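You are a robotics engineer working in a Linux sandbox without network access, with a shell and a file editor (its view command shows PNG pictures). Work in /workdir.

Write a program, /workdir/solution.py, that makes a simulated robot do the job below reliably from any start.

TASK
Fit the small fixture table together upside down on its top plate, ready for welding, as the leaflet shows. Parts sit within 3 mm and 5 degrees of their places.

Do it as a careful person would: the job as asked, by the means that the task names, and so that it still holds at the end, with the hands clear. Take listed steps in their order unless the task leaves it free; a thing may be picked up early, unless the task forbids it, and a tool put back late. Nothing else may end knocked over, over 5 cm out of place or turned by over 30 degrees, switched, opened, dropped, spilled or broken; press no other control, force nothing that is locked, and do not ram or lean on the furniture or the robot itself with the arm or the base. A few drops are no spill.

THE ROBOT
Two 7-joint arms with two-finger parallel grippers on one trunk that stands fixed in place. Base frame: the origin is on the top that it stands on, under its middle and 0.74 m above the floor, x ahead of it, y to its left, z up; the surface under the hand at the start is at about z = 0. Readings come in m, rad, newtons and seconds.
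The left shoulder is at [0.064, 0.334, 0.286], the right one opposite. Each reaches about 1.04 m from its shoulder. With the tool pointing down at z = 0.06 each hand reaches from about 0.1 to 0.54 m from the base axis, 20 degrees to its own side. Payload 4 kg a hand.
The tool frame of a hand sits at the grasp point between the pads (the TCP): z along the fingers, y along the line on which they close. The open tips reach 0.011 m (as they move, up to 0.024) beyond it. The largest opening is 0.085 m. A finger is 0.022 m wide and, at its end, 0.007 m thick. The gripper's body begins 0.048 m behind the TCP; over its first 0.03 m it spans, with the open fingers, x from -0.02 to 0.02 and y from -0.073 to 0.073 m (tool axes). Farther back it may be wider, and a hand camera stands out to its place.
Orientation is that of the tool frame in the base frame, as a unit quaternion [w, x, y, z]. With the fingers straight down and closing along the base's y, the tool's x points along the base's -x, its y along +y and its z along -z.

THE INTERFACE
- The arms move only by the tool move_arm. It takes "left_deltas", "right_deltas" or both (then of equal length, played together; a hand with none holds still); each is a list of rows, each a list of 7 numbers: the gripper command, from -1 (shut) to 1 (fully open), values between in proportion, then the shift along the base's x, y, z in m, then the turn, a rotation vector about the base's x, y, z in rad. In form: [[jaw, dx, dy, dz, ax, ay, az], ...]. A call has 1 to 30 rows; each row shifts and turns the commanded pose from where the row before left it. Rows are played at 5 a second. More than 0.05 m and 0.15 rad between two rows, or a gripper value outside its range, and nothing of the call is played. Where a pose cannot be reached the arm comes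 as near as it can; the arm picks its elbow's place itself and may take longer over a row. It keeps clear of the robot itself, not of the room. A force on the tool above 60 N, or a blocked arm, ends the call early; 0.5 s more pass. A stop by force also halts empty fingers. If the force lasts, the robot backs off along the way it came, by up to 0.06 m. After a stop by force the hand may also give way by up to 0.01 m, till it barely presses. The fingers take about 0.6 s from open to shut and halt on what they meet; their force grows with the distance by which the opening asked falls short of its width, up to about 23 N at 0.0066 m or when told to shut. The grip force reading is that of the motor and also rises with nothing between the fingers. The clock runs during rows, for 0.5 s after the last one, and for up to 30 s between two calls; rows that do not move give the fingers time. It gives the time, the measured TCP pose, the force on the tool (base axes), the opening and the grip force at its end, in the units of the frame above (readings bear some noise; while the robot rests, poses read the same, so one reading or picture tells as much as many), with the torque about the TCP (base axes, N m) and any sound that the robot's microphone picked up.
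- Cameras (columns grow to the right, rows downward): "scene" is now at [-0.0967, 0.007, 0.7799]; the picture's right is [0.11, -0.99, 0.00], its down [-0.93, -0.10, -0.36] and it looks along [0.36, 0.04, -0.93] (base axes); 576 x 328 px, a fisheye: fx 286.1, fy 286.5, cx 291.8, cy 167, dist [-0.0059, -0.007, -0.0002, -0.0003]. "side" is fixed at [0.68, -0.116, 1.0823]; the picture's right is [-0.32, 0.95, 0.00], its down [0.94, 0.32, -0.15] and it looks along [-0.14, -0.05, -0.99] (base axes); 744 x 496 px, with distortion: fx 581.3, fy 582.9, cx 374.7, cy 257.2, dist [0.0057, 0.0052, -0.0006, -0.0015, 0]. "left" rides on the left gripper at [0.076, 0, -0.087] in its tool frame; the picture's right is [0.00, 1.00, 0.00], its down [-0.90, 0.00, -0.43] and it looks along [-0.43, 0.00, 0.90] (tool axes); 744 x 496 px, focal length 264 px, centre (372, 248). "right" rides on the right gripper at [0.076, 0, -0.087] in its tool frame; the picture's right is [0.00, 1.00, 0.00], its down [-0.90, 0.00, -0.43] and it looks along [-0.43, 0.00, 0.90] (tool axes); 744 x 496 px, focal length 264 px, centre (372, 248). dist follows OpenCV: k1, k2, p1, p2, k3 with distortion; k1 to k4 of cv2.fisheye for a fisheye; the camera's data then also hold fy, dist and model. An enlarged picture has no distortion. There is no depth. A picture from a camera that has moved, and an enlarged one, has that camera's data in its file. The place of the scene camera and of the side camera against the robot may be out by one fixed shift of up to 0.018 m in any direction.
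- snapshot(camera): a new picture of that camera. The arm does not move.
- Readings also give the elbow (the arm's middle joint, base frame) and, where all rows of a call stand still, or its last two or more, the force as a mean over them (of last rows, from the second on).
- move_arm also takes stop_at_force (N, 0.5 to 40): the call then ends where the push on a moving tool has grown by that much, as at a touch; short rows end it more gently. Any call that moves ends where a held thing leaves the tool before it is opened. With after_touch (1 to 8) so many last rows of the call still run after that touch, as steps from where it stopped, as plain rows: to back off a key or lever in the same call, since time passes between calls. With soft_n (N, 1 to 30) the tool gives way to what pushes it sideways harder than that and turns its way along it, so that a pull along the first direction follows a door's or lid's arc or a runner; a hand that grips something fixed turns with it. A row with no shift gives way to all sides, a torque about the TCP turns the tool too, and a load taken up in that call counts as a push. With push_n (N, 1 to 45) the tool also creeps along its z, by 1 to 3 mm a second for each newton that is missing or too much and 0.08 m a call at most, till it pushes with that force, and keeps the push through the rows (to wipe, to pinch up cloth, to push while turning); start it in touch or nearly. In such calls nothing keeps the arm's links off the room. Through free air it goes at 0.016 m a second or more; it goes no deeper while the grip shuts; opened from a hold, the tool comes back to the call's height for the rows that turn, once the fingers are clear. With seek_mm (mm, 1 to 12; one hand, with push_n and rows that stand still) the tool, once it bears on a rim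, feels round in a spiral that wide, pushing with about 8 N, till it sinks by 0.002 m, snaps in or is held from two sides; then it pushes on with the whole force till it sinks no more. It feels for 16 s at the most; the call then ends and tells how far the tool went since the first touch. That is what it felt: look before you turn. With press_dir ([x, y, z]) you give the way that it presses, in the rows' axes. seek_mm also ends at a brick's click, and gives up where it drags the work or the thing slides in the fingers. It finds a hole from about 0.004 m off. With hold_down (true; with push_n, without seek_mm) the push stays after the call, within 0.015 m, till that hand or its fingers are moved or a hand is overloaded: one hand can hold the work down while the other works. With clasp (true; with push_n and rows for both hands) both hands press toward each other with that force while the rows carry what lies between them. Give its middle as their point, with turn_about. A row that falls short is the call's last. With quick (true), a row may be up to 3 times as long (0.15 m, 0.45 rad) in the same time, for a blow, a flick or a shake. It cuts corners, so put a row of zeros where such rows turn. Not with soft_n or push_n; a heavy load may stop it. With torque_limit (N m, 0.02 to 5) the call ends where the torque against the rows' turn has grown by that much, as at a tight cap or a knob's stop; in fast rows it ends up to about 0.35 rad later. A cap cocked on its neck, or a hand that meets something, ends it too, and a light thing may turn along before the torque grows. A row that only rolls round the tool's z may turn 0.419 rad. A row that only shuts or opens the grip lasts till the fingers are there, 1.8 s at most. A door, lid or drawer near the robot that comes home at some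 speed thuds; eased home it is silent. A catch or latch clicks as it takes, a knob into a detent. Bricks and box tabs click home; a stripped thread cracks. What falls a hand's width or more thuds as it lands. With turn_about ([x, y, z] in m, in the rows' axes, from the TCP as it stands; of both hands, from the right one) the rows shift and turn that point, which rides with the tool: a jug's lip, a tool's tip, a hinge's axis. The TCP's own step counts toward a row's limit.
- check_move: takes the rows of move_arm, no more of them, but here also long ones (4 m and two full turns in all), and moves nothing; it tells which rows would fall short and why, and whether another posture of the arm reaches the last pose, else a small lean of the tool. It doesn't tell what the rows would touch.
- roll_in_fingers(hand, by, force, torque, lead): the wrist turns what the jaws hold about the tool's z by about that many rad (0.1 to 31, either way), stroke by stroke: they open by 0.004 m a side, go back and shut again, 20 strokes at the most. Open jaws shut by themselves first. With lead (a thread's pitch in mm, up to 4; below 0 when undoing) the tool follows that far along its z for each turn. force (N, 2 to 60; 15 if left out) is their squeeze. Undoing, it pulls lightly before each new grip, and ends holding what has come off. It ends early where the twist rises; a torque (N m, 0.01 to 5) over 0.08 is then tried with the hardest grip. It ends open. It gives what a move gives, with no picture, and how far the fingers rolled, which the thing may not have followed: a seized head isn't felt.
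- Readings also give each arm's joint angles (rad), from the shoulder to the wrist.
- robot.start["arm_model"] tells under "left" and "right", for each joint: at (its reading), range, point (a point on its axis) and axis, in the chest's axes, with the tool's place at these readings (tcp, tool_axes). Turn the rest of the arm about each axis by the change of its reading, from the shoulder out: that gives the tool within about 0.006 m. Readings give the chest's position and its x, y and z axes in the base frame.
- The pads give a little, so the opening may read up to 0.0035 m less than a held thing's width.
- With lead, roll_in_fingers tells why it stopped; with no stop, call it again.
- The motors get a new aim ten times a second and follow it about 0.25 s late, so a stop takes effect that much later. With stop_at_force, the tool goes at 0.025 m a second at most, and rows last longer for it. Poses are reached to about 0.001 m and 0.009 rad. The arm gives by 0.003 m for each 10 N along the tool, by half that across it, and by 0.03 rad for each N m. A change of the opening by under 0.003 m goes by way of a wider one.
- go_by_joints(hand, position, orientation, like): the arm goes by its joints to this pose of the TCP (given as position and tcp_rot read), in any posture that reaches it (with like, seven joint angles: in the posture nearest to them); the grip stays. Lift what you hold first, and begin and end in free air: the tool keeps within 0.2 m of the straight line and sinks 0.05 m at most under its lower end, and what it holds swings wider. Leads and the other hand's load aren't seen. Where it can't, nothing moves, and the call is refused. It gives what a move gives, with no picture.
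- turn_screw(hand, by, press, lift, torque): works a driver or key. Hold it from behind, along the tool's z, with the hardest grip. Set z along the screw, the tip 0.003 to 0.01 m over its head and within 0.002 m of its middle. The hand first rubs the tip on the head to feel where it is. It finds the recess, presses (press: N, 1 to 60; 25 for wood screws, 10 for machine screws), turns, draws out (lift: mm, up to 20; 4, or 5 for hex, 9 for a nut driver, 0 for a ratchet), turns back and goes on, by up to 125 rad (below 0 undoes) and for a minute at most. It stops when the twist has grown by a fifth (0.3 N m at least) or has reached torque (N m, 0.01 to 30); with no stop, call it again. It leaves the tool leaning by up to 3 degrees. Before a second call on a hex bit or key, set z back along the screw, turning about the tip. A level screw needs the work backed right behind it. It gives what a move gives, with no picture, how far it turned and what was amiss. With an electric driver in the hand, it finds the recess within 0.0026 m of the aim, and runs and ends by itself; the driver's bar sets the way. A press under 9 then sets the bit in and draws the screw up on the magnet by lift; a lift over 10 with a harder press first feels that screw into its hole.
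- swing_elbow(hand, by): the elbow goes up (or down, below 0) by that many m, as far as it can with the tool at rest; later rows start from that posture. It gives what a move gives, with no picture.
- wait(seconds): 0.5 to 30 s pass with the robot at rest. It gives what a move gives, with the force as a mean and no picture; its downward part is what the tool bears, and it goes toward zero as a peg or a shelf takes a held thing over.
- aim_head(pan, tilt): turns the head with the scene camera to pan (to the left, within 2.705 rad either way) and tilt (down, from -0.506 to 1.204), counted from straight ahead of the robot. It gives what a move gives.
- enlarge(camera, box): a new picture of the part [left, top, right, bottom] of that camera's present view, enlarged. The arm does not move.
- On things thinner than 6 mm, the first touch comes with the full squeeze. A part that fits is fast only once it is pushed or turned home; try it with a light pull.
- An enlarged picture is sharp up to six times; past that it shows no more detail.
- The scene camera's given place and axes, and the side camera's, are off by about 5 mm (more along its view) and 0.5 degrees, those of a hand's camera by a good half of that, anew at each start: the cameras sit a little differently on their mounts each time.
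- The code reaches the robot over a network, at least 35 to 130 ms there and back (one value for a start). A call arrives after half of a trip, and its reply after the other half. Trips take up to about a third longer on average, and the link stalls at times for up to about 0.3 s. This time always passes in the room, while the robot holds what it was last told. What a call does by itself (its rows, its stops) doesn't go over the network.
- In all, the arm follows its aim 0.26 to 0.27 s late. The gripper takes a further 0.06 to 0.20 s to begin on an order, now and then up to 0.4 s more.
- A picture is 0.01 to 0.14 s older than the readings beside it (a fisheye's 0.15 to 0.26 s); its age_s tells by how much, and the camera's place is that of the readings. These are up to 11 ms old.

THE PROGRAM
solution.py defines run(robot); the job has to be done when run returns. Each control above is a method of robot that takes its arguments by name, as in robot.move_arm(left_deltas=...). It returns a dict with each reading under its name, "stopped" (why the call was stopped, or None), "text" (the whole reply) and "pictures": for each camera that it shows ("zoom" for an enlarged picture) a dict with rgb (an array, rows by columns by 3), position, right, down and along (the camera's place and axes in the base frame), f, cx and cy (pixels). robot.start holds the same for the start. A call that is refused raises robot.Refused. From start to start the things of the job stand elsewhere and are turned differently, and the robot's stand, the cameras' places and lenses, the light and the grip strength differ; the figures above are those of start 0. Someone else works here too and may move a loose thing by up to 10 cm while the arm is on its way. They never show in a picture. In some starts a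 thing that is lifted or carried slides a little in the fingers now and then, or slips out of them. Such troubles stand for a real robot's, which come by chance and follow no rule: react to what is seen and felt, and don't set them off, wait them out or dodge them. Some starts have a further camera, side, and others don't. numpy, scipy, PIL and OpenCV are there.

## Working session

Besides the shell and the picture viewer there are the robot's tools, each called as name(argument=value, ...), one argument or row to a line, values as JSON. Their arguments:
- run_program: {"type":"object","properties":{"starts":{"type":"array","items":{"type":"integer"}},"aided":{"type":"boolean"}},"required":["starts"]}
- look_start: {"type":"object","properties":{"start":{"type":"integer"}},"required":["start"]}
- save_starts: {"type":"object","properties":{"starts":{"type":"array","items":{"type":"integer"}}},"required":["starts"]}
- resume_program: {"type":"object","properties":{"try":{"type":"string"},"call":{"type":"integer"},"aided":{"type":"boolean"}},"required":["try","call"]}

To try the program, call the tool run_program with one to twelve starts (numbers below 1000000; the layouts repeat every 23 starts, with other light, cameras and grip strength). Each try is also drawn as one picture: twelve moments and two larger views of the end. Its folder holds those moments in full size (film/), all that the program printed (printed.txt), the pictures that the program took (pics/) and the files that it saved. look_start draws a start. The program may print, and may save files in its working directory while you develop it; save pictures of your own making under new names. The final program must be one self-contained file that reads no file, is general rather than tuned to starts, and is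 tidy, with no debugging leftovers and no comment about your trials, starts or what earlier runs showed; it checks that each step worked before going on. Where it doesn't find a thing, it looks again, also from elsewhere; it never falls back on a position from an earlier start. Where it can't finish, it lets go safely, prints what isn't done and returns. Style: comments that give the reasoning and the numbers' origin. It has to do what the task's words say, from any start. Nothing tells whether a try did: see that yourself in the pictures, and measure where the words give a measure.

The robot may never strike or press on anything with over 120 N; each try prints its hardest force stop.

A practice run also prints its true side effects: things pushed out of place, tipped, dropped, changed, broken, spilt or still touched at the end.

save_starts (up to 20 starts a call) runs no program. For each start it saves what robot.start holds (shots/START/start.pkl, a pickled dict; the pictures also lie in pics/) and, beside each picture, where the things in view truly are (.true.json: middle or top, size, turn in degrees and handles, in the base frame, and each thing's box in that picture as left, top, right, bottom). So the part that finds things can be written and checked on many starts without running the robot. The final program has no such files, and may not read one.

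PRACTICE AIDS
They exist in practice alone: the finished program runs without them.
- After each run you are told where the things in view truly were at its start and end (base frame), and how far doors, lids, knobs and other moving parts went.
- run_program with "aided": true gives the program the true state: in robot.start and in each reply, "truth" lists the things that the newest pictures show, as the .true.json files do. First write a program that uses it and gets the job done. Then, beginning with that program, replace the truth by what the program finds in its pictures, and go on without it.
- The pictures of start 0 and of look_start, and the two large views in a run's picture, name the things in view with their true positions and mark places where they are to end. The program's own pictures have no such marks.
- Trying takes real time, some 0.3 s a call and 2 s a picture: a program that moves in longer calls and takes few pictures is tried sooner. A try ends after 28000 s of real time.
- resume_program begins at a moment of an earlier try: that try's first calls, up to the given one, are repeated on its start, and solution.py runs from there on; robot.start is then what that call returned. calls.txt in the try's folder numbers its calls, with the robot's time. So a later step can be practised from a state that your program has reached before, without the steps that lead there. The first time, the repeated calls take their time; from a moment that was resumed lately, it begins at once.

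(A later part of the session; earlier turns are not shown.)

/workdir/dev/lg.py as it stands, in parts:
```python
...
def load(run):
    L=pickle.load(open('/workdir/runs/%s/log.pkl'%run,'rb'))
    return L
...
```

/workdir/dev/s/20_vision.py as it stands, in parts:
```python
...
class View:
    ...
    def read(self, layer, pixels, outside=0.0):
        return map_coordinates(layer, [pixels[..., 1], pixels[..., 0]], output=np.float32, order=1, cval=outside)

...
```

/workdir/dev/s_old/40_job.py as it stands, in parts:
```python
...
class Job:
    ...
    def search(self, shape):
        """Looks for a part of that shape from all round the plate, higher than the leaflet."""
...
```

```bash
cd /workdir && python dev/brief.py 019; python - <<'P'
import pickle,re
H=pickle.load(open('/workdir/runs/019_start0/hist.pkl','rb'))
last=None
for i,(n,st,r) in enumerate(H):
    ex=[l for l in r.get('text','').split('\n') if 'so far' in l]
    if ex and ex!=last: print(i+1,n,st[-4:],ex,r.get('stopped'),r['right_position'],r['right_elbow'],r['right_joint angles']); last=ex
P
```

```text
019_start0 noview#16 | 0#25 aside | 0#36 w3 | 1#70 w4 | 2#105 w2 | 3#138 anew w2 doubt | 3#187 !!advance Dropped() [([0.348, -0.294, 0.025], 135.0, 1), ([0.478, -0.159, 0.021], 135.0, 0#198 LOST#199 fallenF fallenF fallenF fallenF fallenF fallenF fallenF fallenF fallenT | 3#364 anew w3 | 4#409 w9F anew w12F anew w14F anew MOVED slotted top plate [0.412, -0.224, 0.003] [0.412, -0.226, 0.003] 135.0 134.0#548 w16F anew MOVED slotted top plate [0.412, -0.226, 0.003] [0.412, -0.228, 0.003] 134.0 133.0#576 w18F anew !!advance GiveUp('a short rib does not go into its place') [([0.483, -0.284, 0.043], -136.#608 !!assemble GiveUp('a short rib does not go into its place') #608 END t1377.8 cpu109
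019_start22 | 0#28 aside | 0#39 w3 | 1#73 w2 | 2#106 w3 doubt | 2#146 anew w2 | 3#190 w3 | 4#224 w3 | 5#258 w2 | 6#291 w2 | 7#324 w2 | 8#357 w2 | 9#390 w4 END t909.4 cpu31
245 move_arm ['add_fallen', 'both_sides', 'look', 'travel'] ['hardest press of base, trunk or arm so far: 61 N', 'stops so far: 1'] stopped in row 6 (right hand): the arm was blocked (upper arm on something outside); the commanded pose is now the measured one [0.208, -0.4156, 0.3223] [-0.1604, -0.3576, 0.6446] [0.099, -0.567, 0.829, 2.159, -0.093, 1.328, 1.449]
263 move_arm ['add_fallen', 'both_sides', 'look', 'travel'] ['hardest press of base, trunk or arm so far: 61 N', 'stops so far: 2'] stopped in row 6 (right hand): the arm was blocked (upper arm on something outside); the commanded pose is now the measured one [0.2347, -0.3935, 0.3027] [-0.1372, -0.383, 0.6541] [0.229, -0.518, 0.677, 2.204, -0.024, 1.216, 1.192]
284 move_arm ['add_fallen', 'both_sides', 'look', 'travel'] ['hardest press of base, trunk or arm so far: 91 N', 'stops so far: 3'] stopped in row 6 (right hand): the arm was blocked (upper arm on something outside); the commanded pose is now the measured one [0.2211, -0.4107, 0.3122] [-0.1464, -0.3723, 0.6498] [0.168, -0.532, 0.784, 2.173, -0.061, 1.279, 1.356]
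341 move_arm ['add_fallen', 'both_sides', 'look', 'travel'] ['hardest press of base, trunk or arm so far: 91 N', 'stops so far: 4'] stopped in row 6 (right hand): the arm was blocked (upper arm on something outside); the commanded pose is now the measured one [0.2558, -0.4132, 0.3026] [-0.1178, -0.4067, 0.6598] [0.372, -0.49, 0.831, 2.161, 0.002, 1.19, 1.201]
362 move_arm ['add_fallen', 'both_sides', 'look', 'travel'] ['hardest press of base, trunk or arm so far: 91 N', 'stops so far: 5'] stopped in row 5 (right hand): the arm was blocked (upper arm on something outside); the commanded pose is now the measured one [0.2859, -0.3546, 0.2614] [-0.0403, -0.4904, 0.6619] [0.963, -0.478, 0.836, 2.244, 0.281, 1.077, 0.497]
368 move_arm ['inspect', 'both_sides', 'look', 'travel'] ['hardest press of base, trunk or arm so far: 91 N', 'stops so far: 6'] stopped in row 5 (right hand): the arm was blocked (upper arm on something outside); the commanded pose is now the measured one [0.2766, -0.356, 0.2706] [-0.0517, -0.4853, 0.6614] [0.911, -0.485, 0.789, 2.225, 0.257, 1.129, 0.548]
```

```bash
cd /workdir && cat > dev/ins.py <<'E'
import pickle,re,sys,glob,numpy as np
from scipy.spatial.transform import Rotation as Ro
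np.set_printoptions(precision=1,suppress=True,linewidth=220)
for d in sorted(glob.glob('/workdir/runs/%s*'%sys.argv[1])):
    H=pickle.load(open(d+'/hist.pkl','rb')); T=open(d+'/trace.txt').read().split('\n')
    ex={l for n,st,r in H[-3:] for l in r.get('text','').split('\n') if 'so far' in l}
    if ex: print(d,ex)
    side='right' if int(d.split('start')[1])%23==0 else 'left'
    for l in T:
        m=re.search(r'#(\d+)\s+> work_home \((\S+) (\S+) (\S+) y(\S+) t(\d+)',l)
        if m: n0=int(m[1]); tool=np.array([float(m[k]) for k in (2,3,4)]); yaw=np.radians(float(m[5])); lean=180-int(m[6])
        a=re.search(r'> advance (\d)',l)
        if a: idx=a[1]
        m=re.search(r'#(\d+)\s+< work_home (\w+) (.*)',l)
        if m:
            R=Ro.from_rotvec([0,0,-yaw]); seq=[R.apply(np.array(H[k][2][side+'_position'])-tool)*1e3 for k in range(n0+1,int(m[1]))]
            if len(seq)>=int(sys.argv[2]): print(d[-7:],idx,'lean',lean,m[2][0],' '.join('%.1f,%.1f,%.1f |'%tuple(s) for s in seq[:9]),m[3][8:])
E
python dev/ins.py 018 1 | grep -v "start6 1" | cut -c1-250
```

```text
_start0 0 lean 0 F 0.9,0.4,4.3 | 1.1,0.6,4.3 | 0.3,-0.6,4.2 | -0.5,1.9,3.6 | -1.2,0.8,2.8 |  [ 1.4  0.5 -0. ] yaw -0.2 tilt 0.7/1
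_start0 0 lean 0 T 0.3,1.0,-1.0 |  [-0.9 -0.6 -0.7] yaw 0.1 tilt 0.2/0
_start0 1 lean 0 T 0.6,0.8,4.1 | 0.4,1.1,4.1 | -0.6,0.1,3.1 | -1.1,0.8,2.6 | -1.1,0.6,-0.5 |  [ 1.5  0.4 -0.2] yaw -0.0 tilt 0.7/1
_start0 2 lean 0 T -1.3,1.1,-0.5 |  [ 1.6  0.1 -0.2] yaw 0.1 tilt 0.3/0
_start0 3 lean 0 T 0.7,0.8,4.1 | 0.5,1.8,4.2 | -0.6,0.9,3.3 | -0.6,2.1,2.7 | -1.1,0.8,0.8 |  [1.4 0.6 0.1] yaw 0.1 tilt 0.4/1
_start0 4 lean 0 T 0.1,-0.0,-0.2 |  [1.  0.5 0.1] yaw 0.0 tilt 0.0/0
_start0 5 lean 0 T 0.2,-0.9,15.0 | 0.0,0.3,9.8 | -0.4,0.1,-0.2 |  [ 1.7 -0.  -0. ] yaw 0.0 tilt 0.3/0
_start0 6 lean 0 T -1.0,-0.1,-0.6 |  [ 1.9 -0.4 -0.4] yaw 0.0 tilt 0.4/0
_start0 7 lean 3 F -0.1,-0.6,25.9 | 0.1,0.2,22.2 | -0.1,0.2,22.3 | -0.0,-0.1,22.1 | 0.3,0.7,22.1 | 0.0,0.0,22.1 |  [ 0.5  0.5 22.3] yaw 0.0 tilt 0.3/0
_start0 7 lean 3 T 0.8,0.2,17.7 | 0.6,0.6,17.5 | 0.4,0.1,17.5 | -0.4,0.6,15.9 | 0.0,0.8,16.0 | -0.4,0.0,12.7 | -0.4,-0.1,3.7 | -1.1,0.4,0.7 |  [ 3.   0.1 -0. ] yaw 0.2 tilt 0.0/0
_start0 8 lean 0 T -0.3,-0.4,0.1 |  [-0.1  0.3 -0.1] yaw 0.2 tilt 0.2/0
_start0 9 lean 0 F 0.8,-0.8,9.8 | 0.3,0.7,9.7 | 0.4,-0.7,9.4 | 0.4,1.4,9.8 | 0.4,-0.7,9.7 |  [ 0.4 -0.2  9.6] yaw -0.4 tilt 0.4/0
_start0 9 lean 0 F 0.4,-0.3,2.7 | 0.4,0.7,3.1 | 0.4,-0.5,2.9 | 0.6,1.6,3.1 | 0.4,-1.1,2.9 | 0.5,0.8,3.1 | 0.3,-1.3,2.9 |  [ 0.4 -0.4  2.7] yaw 0.0 tilt 0.2/0
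_start0 9 lean 0 T -0.0,-1.3,0.0 |  [-1.9  0.4 -0.2] yaw 0.1 tilt 0.3/1
_start1 0 lean 0 T 0.2,-0.3,3.1 | -0.3,0.1,2.6 | -0.4,-0.6,-0.5 |  [-0.3  0.3 -0.7] yaw -0.3 tilt 0.4/0
_start1 1 lean 0 T 0.1,-0.7,-0.6 |  [ 0.2  0.3 -0.6] yaw 0.1 tilt 0.4/0
_start1 2 lean 0 T 0.6,-0.4,-0.6 |  [ 0.1 -0.1 -0.8] yaw 0.1 tilt 0.3/0
_start1 3 lean 20 T -0.2,0.1,-0.9 |  [ 0.2 -0.4 -1. ] yaw 0.1 tilt 0.1/0
_start1 4 lean 3 F -0.1,0.2,22.8 | -0.1,0.5,22.7 | -0.1,0.1,22.7 | 0.0,0.7,22.7 | -0.2,-0.6,22.5 |  [-0.3  0.2 22.3] yaw -0.0 tilt 0.4/0
_start1 4 lean 3 T 1.2,-0.3,10.2 | -1.4,0.8,3.9 | -1.5,0.8,-0.2 |  [-1.6  0.1 -0.4] yaw -0.1 tilt 0.7/1
_start1 5 lean 9 T 0.0,0.0,-0.3 |  [-0.1 -0.6 -0.3] yaw -0.1 tilt 0.0/0
_start1 6 lean 11 F 0.1,0.3,22.5 | 0.2,0.6,22.4 | 0.3,0.2,22.4 | 0.7,0.9,22.3 | 0.7,-0.2,22.4 |  [ 0.4 -0.3 22.3] yaw -0.1 tilt 0.2/0
_start1 6 lean 11 T -0.5,0.4,-0.3 |  [-0.7  0.3 -0.4] yaw 0.1 tilt 0.2/0
_start1 7 lean 0 T -0.6,0.2,3.2 | -0.5,0.5,3.2 | -0.8,0.5,3.0 | -0.8,0.7,2.9 | -1.1,-0.4,-0.1 |  [ 1.3  0.3 -0. ] yaw 0.0 tilt 0.2/0
_start1 8 lean 0 T -0.1,0.0,-0.1 |  [ 0.1  0.2 -0.6] yaw -0.2 tilt 0.0/0
_start1 9 lean 11 T 0.4,0.1,0.6 |  [0.1 0.4 0.2] yaw 0.0 tilt 0.1/0
start10 0 lean 0 T -0.2,0.1,2.9 | -0.3,0.8,-0.4 |  [-0.1 -0.4 -0.6] yaw 0.2 tilt 0.4/0
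start10 1 lean 9 F -0.2,0.2,3.4 | -0.3,0.1,3.4 | -0.3,-0.1,3.3 | -0.3,0.6,3.4 | -0.6,-0.2,3.1 |  [ 0.8  0.2 -0.1] yaw -0.0 tilt 0.5/1
start10 1 lean 9 T 0.1,0.4,2.7 | -0.3,1.0,-0.8 |  [-0.2  0.1 -0.9] yaw -0.1 tilt 0.2/0
start10 2 lean 20 T -0.6,0.9,2.4 | -0.4,0.3,0.1 |  [-0.1  0.6 -0.1] yaw 0.0 tilt 0.3/0
start11 0 lean 0 T 0.8,0.2,2.8 | 0.4,0.7,-0.2 |  [ 0.3 -0.1 -0.3] yaw 0.0 tilt 0.3/0
start11 1 lean 0 T 0.4,-0.2,-0.1 |  [ 0.   0.2 -0.4] yaw 0.2 tilt 0.4/0
start11 2 lean 0 T 0.2,0.2,0.0 |  [ 0.2  0.3 -0.1] yaw 0.1 tilt 0.1/0
start11 3 lean 0 T 1.2,-0.2,-0.6 |  [ 1.  -0.5 -0.8] yaw 0.0 tilt 0.5/0
start11 4 lean 3 T -0.3,0.4,-0.3 |  [ 0.1  0.5 -0.5] yaw 0.1 tilt 0.0/0
start11 5 lean 9 T -0.1,0.3,-0.2 |  [ 0.1  0.5 -0.4] yaw 0.0 tilt 0.1/0
start11 6 lean 10 T 0.2,-0.1,3.2 | 0.0,0.9,-0.2 |  [ 0.4  0.5 -0.5] yaw 0.0 tilt 0.2/0
start11 7 lean 12 F 0.2,0.2,3.1 | 0.1,0.7,3.1 | 0.1,0.1,3.1 | 0.3,0.7,3.1 | 0.2,-0.0,3.1 |  [ 0.2 -0.3  3. ] yaw -0.2 tilt 0.5/0
start11 7 lean 12 T -0.1,0.6,-0.1 |  [ 0.2  0.5 -0.3] yaw -0.1 tilt 0.1/0
start11 8 lean 0 T 0.3,-0.8,0.2 |  [ 0.3  0.2 -0.4] yaw 0.2 tilt 0.1/0
start11 9 lean 11 T -0.4,-0.1,0.2 |  [ 0.2 -0.5 -0.5] yaw 0.0 tilt 0.4/1
start12 0 lean 0 T 0.1,0.1,3.8 | -0.8,0.2,3.0 | -1.0,-0.6,-0.1 |  [-0.6  0.2 -0.1] yaw 0.1 tilt 0.1/0
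start12 1 lean 0 T -0.7,0.1,2.8 | -0.7,0.4,-0.4 |  [ 0.   0.  -0.4] yaw 0.0 tilt 0.0/0
start12 2 lean 0 T 0.6,-0.2,4.2 | 0.0,1.3,4.1 | -0.1,1.0,4.1 | -1.1,0.4,2.7 | -1.3,-0.4,-0.3 |  [-0.6 -0.2 -0.3] yaw 0.2 tilt 0.2/0
start12 3 lean 23 T -0.3,0.0,-0.6 |  [-0.5  0.1 -0.6] yaw 0.0 tilt 0.2/0
start12 4 lean 3 T -0.1,-0.4,0.1 |  [-0.1 -0.3  0.1] yaw 0.2 tilt 0.2/0
_start2 0 lean 0 T 0.5,-0.6,3.8 | 0.6,0.1,3.7 | 0.5,0.1,3.7 | 1.3,2.4,3.9 | -0.2,-1.3,3.5 | -1.6,1.3,-0.7 |  [-1.7  0.  -0.8] yaw 0.1 tilt 0.2/0
_start2 1 lean 6 T -0.5,0.9,-0.7 |  [ 0.3  0.2 -0.6] yaw 0.2 tilt 0.2/0
_start2 2 lean 20 T -0.3,0.3,2.6 | -0.2,0.2,2.6 | -0.2,0.0,2.6 | -0.3,0.7,2.7 | -0.3,-0.2,-0.4 |  [-0.  -0.3 -0.5] yaw 0.1 tilt 0.8/1
start22 0 lean 0 T 0.4,0.4,-0.8 |  [-0.1 -0.3 -0.9] yaw -0.1 tilt 0.4/0
start22 1 lean 0 T 0.1,-0.4,-0.6 |  [-0.3  0.2 -0.6] yaw 0.0 tilt 0.0/0
start22 2 lean 0 T 0.2,-0.1,-0.5 |  [-0.2  0.3 -0.6] yaw 0.0 tilt 0.0/0
start22 3 lean 17 T 0.3,-0.1,-0.6 |  [-0.2  0.3 -0.7] yaw 0.1 tilt 0.3/0
start22 4 lean 0 T -0.4,0.0,-0.5 |  [-0.4  0.3 -0.5] yaw -0.0 tilt 0.3/0
start22 5 lean 9 T -0.3,0.6,-0.1 |  [ 0.2  0.3 -0.1] yaw -0.2 tilt 0.2/0
start22 6 lean 11 T 0.9,0.7,-0.1 |  [-0.9 -0.4  0. ] yaw -0.2 tilt 0.2/0
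start22 7 lean 11 T -0.5,-0.1,-0.4 |  [-0.5 -0.3 -0.3] yaw -0.1 tilt 0.2/0
start22 8 lean 0 T 0.4,0.5,0.2 |  [-0.2  0.1 -0.2] yaw 0.1 tilt 0.2/0
start22 9 lean 0 T 0.1,0.2,0.1 |  [ 0.9  0.  -0.2] yaw -0.3 tilt 0.3/0
_start4 0 lean 0 T -0.3,0.4,0.4 |  [ 0.1 -0.1  0.2] yaw -0.1 tilt 0.3/0
_start4 1 lean 0 T 0.0,0.8,3.6 | 0.0,0.5,3.4 | -0.4,-0.9,3.2 | -0.2,0.5,0.0 |  [ 0.3  0.1 -0. ] yaw -0.1 tilt 0.1/0
_start4 2 lean 0 T -0.2,0.2,3.5 | -0.3,0.3,3.2 | -0.3,0.1,3.2 | -0.4,0.3,3.1 | -0.3,-0.1,0.2 |  [ 0.3 -0.4  0.1] yaw 0.1 tilt 0.3/0
_start4 3 lean 23 T -0.3,-1.7,3.6 | -0.6,0.6,0.8 |  [ 0.4 -0.5 -0.3] yaw 0.0 tilt 0.1/0
_start4 4 lean 3 T -0.6,-0.4,3.0 | -0.4,0.2,-0.4 |  [-0.4 -0.1 -0.4] yaw 0.0 tilt 0.2/0
_start4 5 lean 9 T 0.5,0.3,-1.0 |  [ 0.7  0.1 -1. ] yaw -0.3 tilt 0.2/0
_start4 6 lean 11 T -0.7,-0.5,-0.6 |  [-0.7 -0.3 -0.6] yaw -0.0 tilt 0.3/0
_start4 7 lean 12 T 0.1,-0.4,-0.9 |  [ 0.1  0.2 -0.9] yaw -0.1 tilt 0.1/0
_start4 8 lean 0 T 1.3,-0.3,0.7 |  [-0.2  0.1  0.2] yaw 0.4 tilt 0.2/0
_start4 9 lean 14 T 0.9,0.5,-0.4 |  [ 0.3 -0.1 -0.9] yaw 0.1 tilt 0.2/0
_start5 0 lean 0 T 0.0,0.4,-0.3 |  [-0.1 -0.2 -0.3] yaw -0.1 tilt 0.1/0
_start5 1 lean 0 F 0.6,1.0,4.0 | 0.6,1.0,3.9 | 0.6,-1.9,3.8 | 1.4,-0.3,3.8 | 0.1,-2.8,3.9 | 0.2,-0.3,3.8 | 0.9,-2.9,3.8 |  [-2.3  0.3 -0.4] yaw 0.1 tilt 0.1/0
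_start6 0 lean 0 T 0.2,0.7,0.1 |  [ 0.9 -0.4 -0.1] yaw -0.1 tilt 0.2/0
_start6 2 lean 0 T 0.4,-0.5,4.6 | -0.2,0.9,0.9 |  [ 0.4  0.3 -0.4] yaw 0.0 tilt 0.1/0
_start6 3 lean 23 F 0.3,0.6,4.6 | 0.4,0.6,4.5 | 0.4,-0.6,4.4 | 0.7,1.2,4.7 | -1.3,-0.2,3.1 | -1.4,-0.2,2.6 |  [ 0.6 -0.5  0.5] yaw -0.0 tilt 0.6/1
_start6 3 lean 23 T -0.7,0.1,2.7 | -0.5,0.1,2.7 | -0.5,0.0,2.7 | -0.5,0.3,2.7 | -0.7,-0.1,2.6 | -0.9,1.0,-0.5 |  [ 0.4 -0.3 -0.7] yaw 0.0 tilt 0.1/0
```

```bash
cd /workdir && cat > /tmp/t.py <<'E'
import pickle,re,sys,glob,numpy as np
np.set_printoptions(precision=2,suppress=True,linewidth=220)
for d in sorted(glob.glob('/workdir/runs/01[789]*')):
    H=pickle.load(open(d+'/hist.pkl','rb')); n=int(d.split('start')[1])%23
    side='right' if n==0 else 'left'
    N={0:(-.707,-.707),7:(-.707,.707)}.get(n,(0,-1)); P={0:(.414,-.223),7:(.414,.223)}.get(n,(.45,.135))
    R=[(i,st,r) for i,(nm,st,r) in enumerate(H) if side+'_elbow' in r and i>4]
    e=np.array([r[side+'_elbow'] for i,st,r in R]); q=np.array([r[side+'_joint angles'] for i,st,r in R]); p=np.array([r[side+'_position'] for i,st,r in R])
    w=(e[:,:2]-P)@N; k=w.argmax(); k2=q[:,1].argmin()
    print(d[-11:],'elbow to wall side max %.2f'%w.max(),R[k][1][-3:],'j2 min %.2f'%q[:,1].min(),R[k2][1][-3:],'|j3| max %.2f'%np.abs(q[:,2]).max(),'elbow z min %.2f'%e[:,2].min(),'tcp %.2f'%((p[:,:2]-P)@N).max())
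E
python /tmp/t.py
```

```text
/017_start3 elbow to wall side max 0.16 ['advance', 'seat', 'work_home'] j2 min -0.36 ['inspect', 'look', 'travel'] |j3| max 2.45 elbow z min 0.35 tcp 0.17
/017_start7 elbow to wall side max 0.42 ['calibrate', 'look', 'travel'] j2 min -0.23 ['calibrate', 'look', 'travel'] |j3| max 0.83 elbow z min 0.46 tcp 0.09
/018_start0 elbow to wall side max 0.41 ['calibrate', 'look', 'travel'] j2 min -0.21 ['calibrate', 'look', 'travel'] |j3| max 1.50 elbow z min 0.44 tcp 0.10
/018_start1 elbow to wall side max 0.10 ['both_sides', 'look', 'travel'] j2 min -1.34 ['assemble', 'advance', 'set_down'] |j3| max 3.06 elbow z min 0.38 tcp 0.10
018_start10 elbow to wall side max -0.02 ['calibrate', 'look', 'travel'] j2 min -0.18 ['calibrate', 'look', 'travel'] |j3| max 1.58 elbow z min 0.37 tcp 0.09
018_start11 elbow to wall side max 0.15 ['advance', 'pick', 'travel'] j2 min -0.19 ['calibrate', 'look', 'travel'] |j3| max 2.68 elbow z min 0.38 tcp 0.09
018_start12 elbow to wall side max -0.02 ['calibrate', 'look', 'travel'] j2 min -0.20 ['withdraw'] |j3| max 0.89 elbow z min 0.38 tcp 0.09
/018_start2 elbow to wall side max -0.02 ['calibrate', 'look', 'travel'] j2 min -0.18 ['calibrate', 'look', 'travel'] |j3| max 1.45 elbow z min 0.37 tcp 0.09
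018_start22 elbow to wall side max 0.09 ['assemble', 'advance', 'pick'] j2 min -1.00 ['advance', 'seat', 'work_home'] |j3| max 3.02 elbow z min 0.37 tcp 0.14
/018_start4 elbow to wall side max 0.07 ['advance', 'seat', 'work_home'] j2 min -1.00 ['assemble', 'advance', 'let_go'] |j3| max 3.08 elbow z min 0.38 tcp 0.09
/018_start5 elbow to wall side max -0.02 ['calibrate', 'look', 'travel'] j2 min -0.84 ['both_sides', 'look', 'travel'] |j3| max 3.08 elbow z min 0.38 tcp 0.10
/018_start6 elbow to wall side max 0.12 ['assemble', 'advance', 'pick'] j2 min -0.64 ['find_lost', 'look', 'travel'] |j3| max 1.22 elbow z min 0.38 tcp 0.09
/018_start8 elbow to wall side max 0.09 ['withdraw'] j2 min -0.72 ['find_standing', 'look', 'travel'] |j3| max 2.76 elbow z min 0.55 tcp 0.15
/018_start9 elbow to wall side max -0.12 ['calibrate', 'look', 'travel'] j2 min -0.19 ['calibrate', 'look', 'travel'] |j3| max 1.57 elbow z min 0.42 tcp 0.03
/019_start0 elbow to wall side max 0.52 ['find_lost', 'look', 'travel'] j2 min -0.59 ['both_sides', 'look', 'travel'] |j3| max 1.26 elbow z min 0.47 tcp 0.29
019_start22 elbow to wall side max 0.10 ['advance', 'seat', 'work_home'] j2 min -1.07 ['advance', 'seat', 'work_home'] |j3| max 2.99 elbow z min 0.37 tcp 0.14
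```

```bash
cd /workdir; ls; ls dev dev/s; wc -l dev/s/*.py; cat dev/build.sh
```

```text
dev
pics
runs
shots
solution.py
start0
dev:
a2
aided1.py
base.py
brief.py
build.sh
ins.py
kin0.py
lg.py
mont.py
pf0.py
s
s_old
t_leaf.py
t_leaf2.py
tv.py
x_seek.py

dev/s:
10_geom.py
20_vision.py
30_arm.py
40_plan.py
50_job.py
90_dev.py
  232 dev/s/10_geom.py
  223 dev/s/20_vision.py
  182 dev/s/30_arm.py
  238 dev/s/40_plan.py
  507 dev/s/50_job.py
   99 dev/s/90_dev.py
 1481 total
#!/bin/bash
# build.sh [dev [extra file]]
cd /workdir/dev/s
python - "$@" <<'P'
import sys,glob
parts=[open(f).read().strip('\n') for f in sorted(glob.glob('[0-8]*.py'))]
s='\n\n\n'.join(parts)+'\n'
if len(sys.argv)>2: s+='\n\n'+open(sys.argv[2]).read()
if len(sys.argv)>1: s+=open('90_dev.py').read()
compile(s,'solution.py','exec'); open('/workdir/solution.py','w').write(s)
P
```

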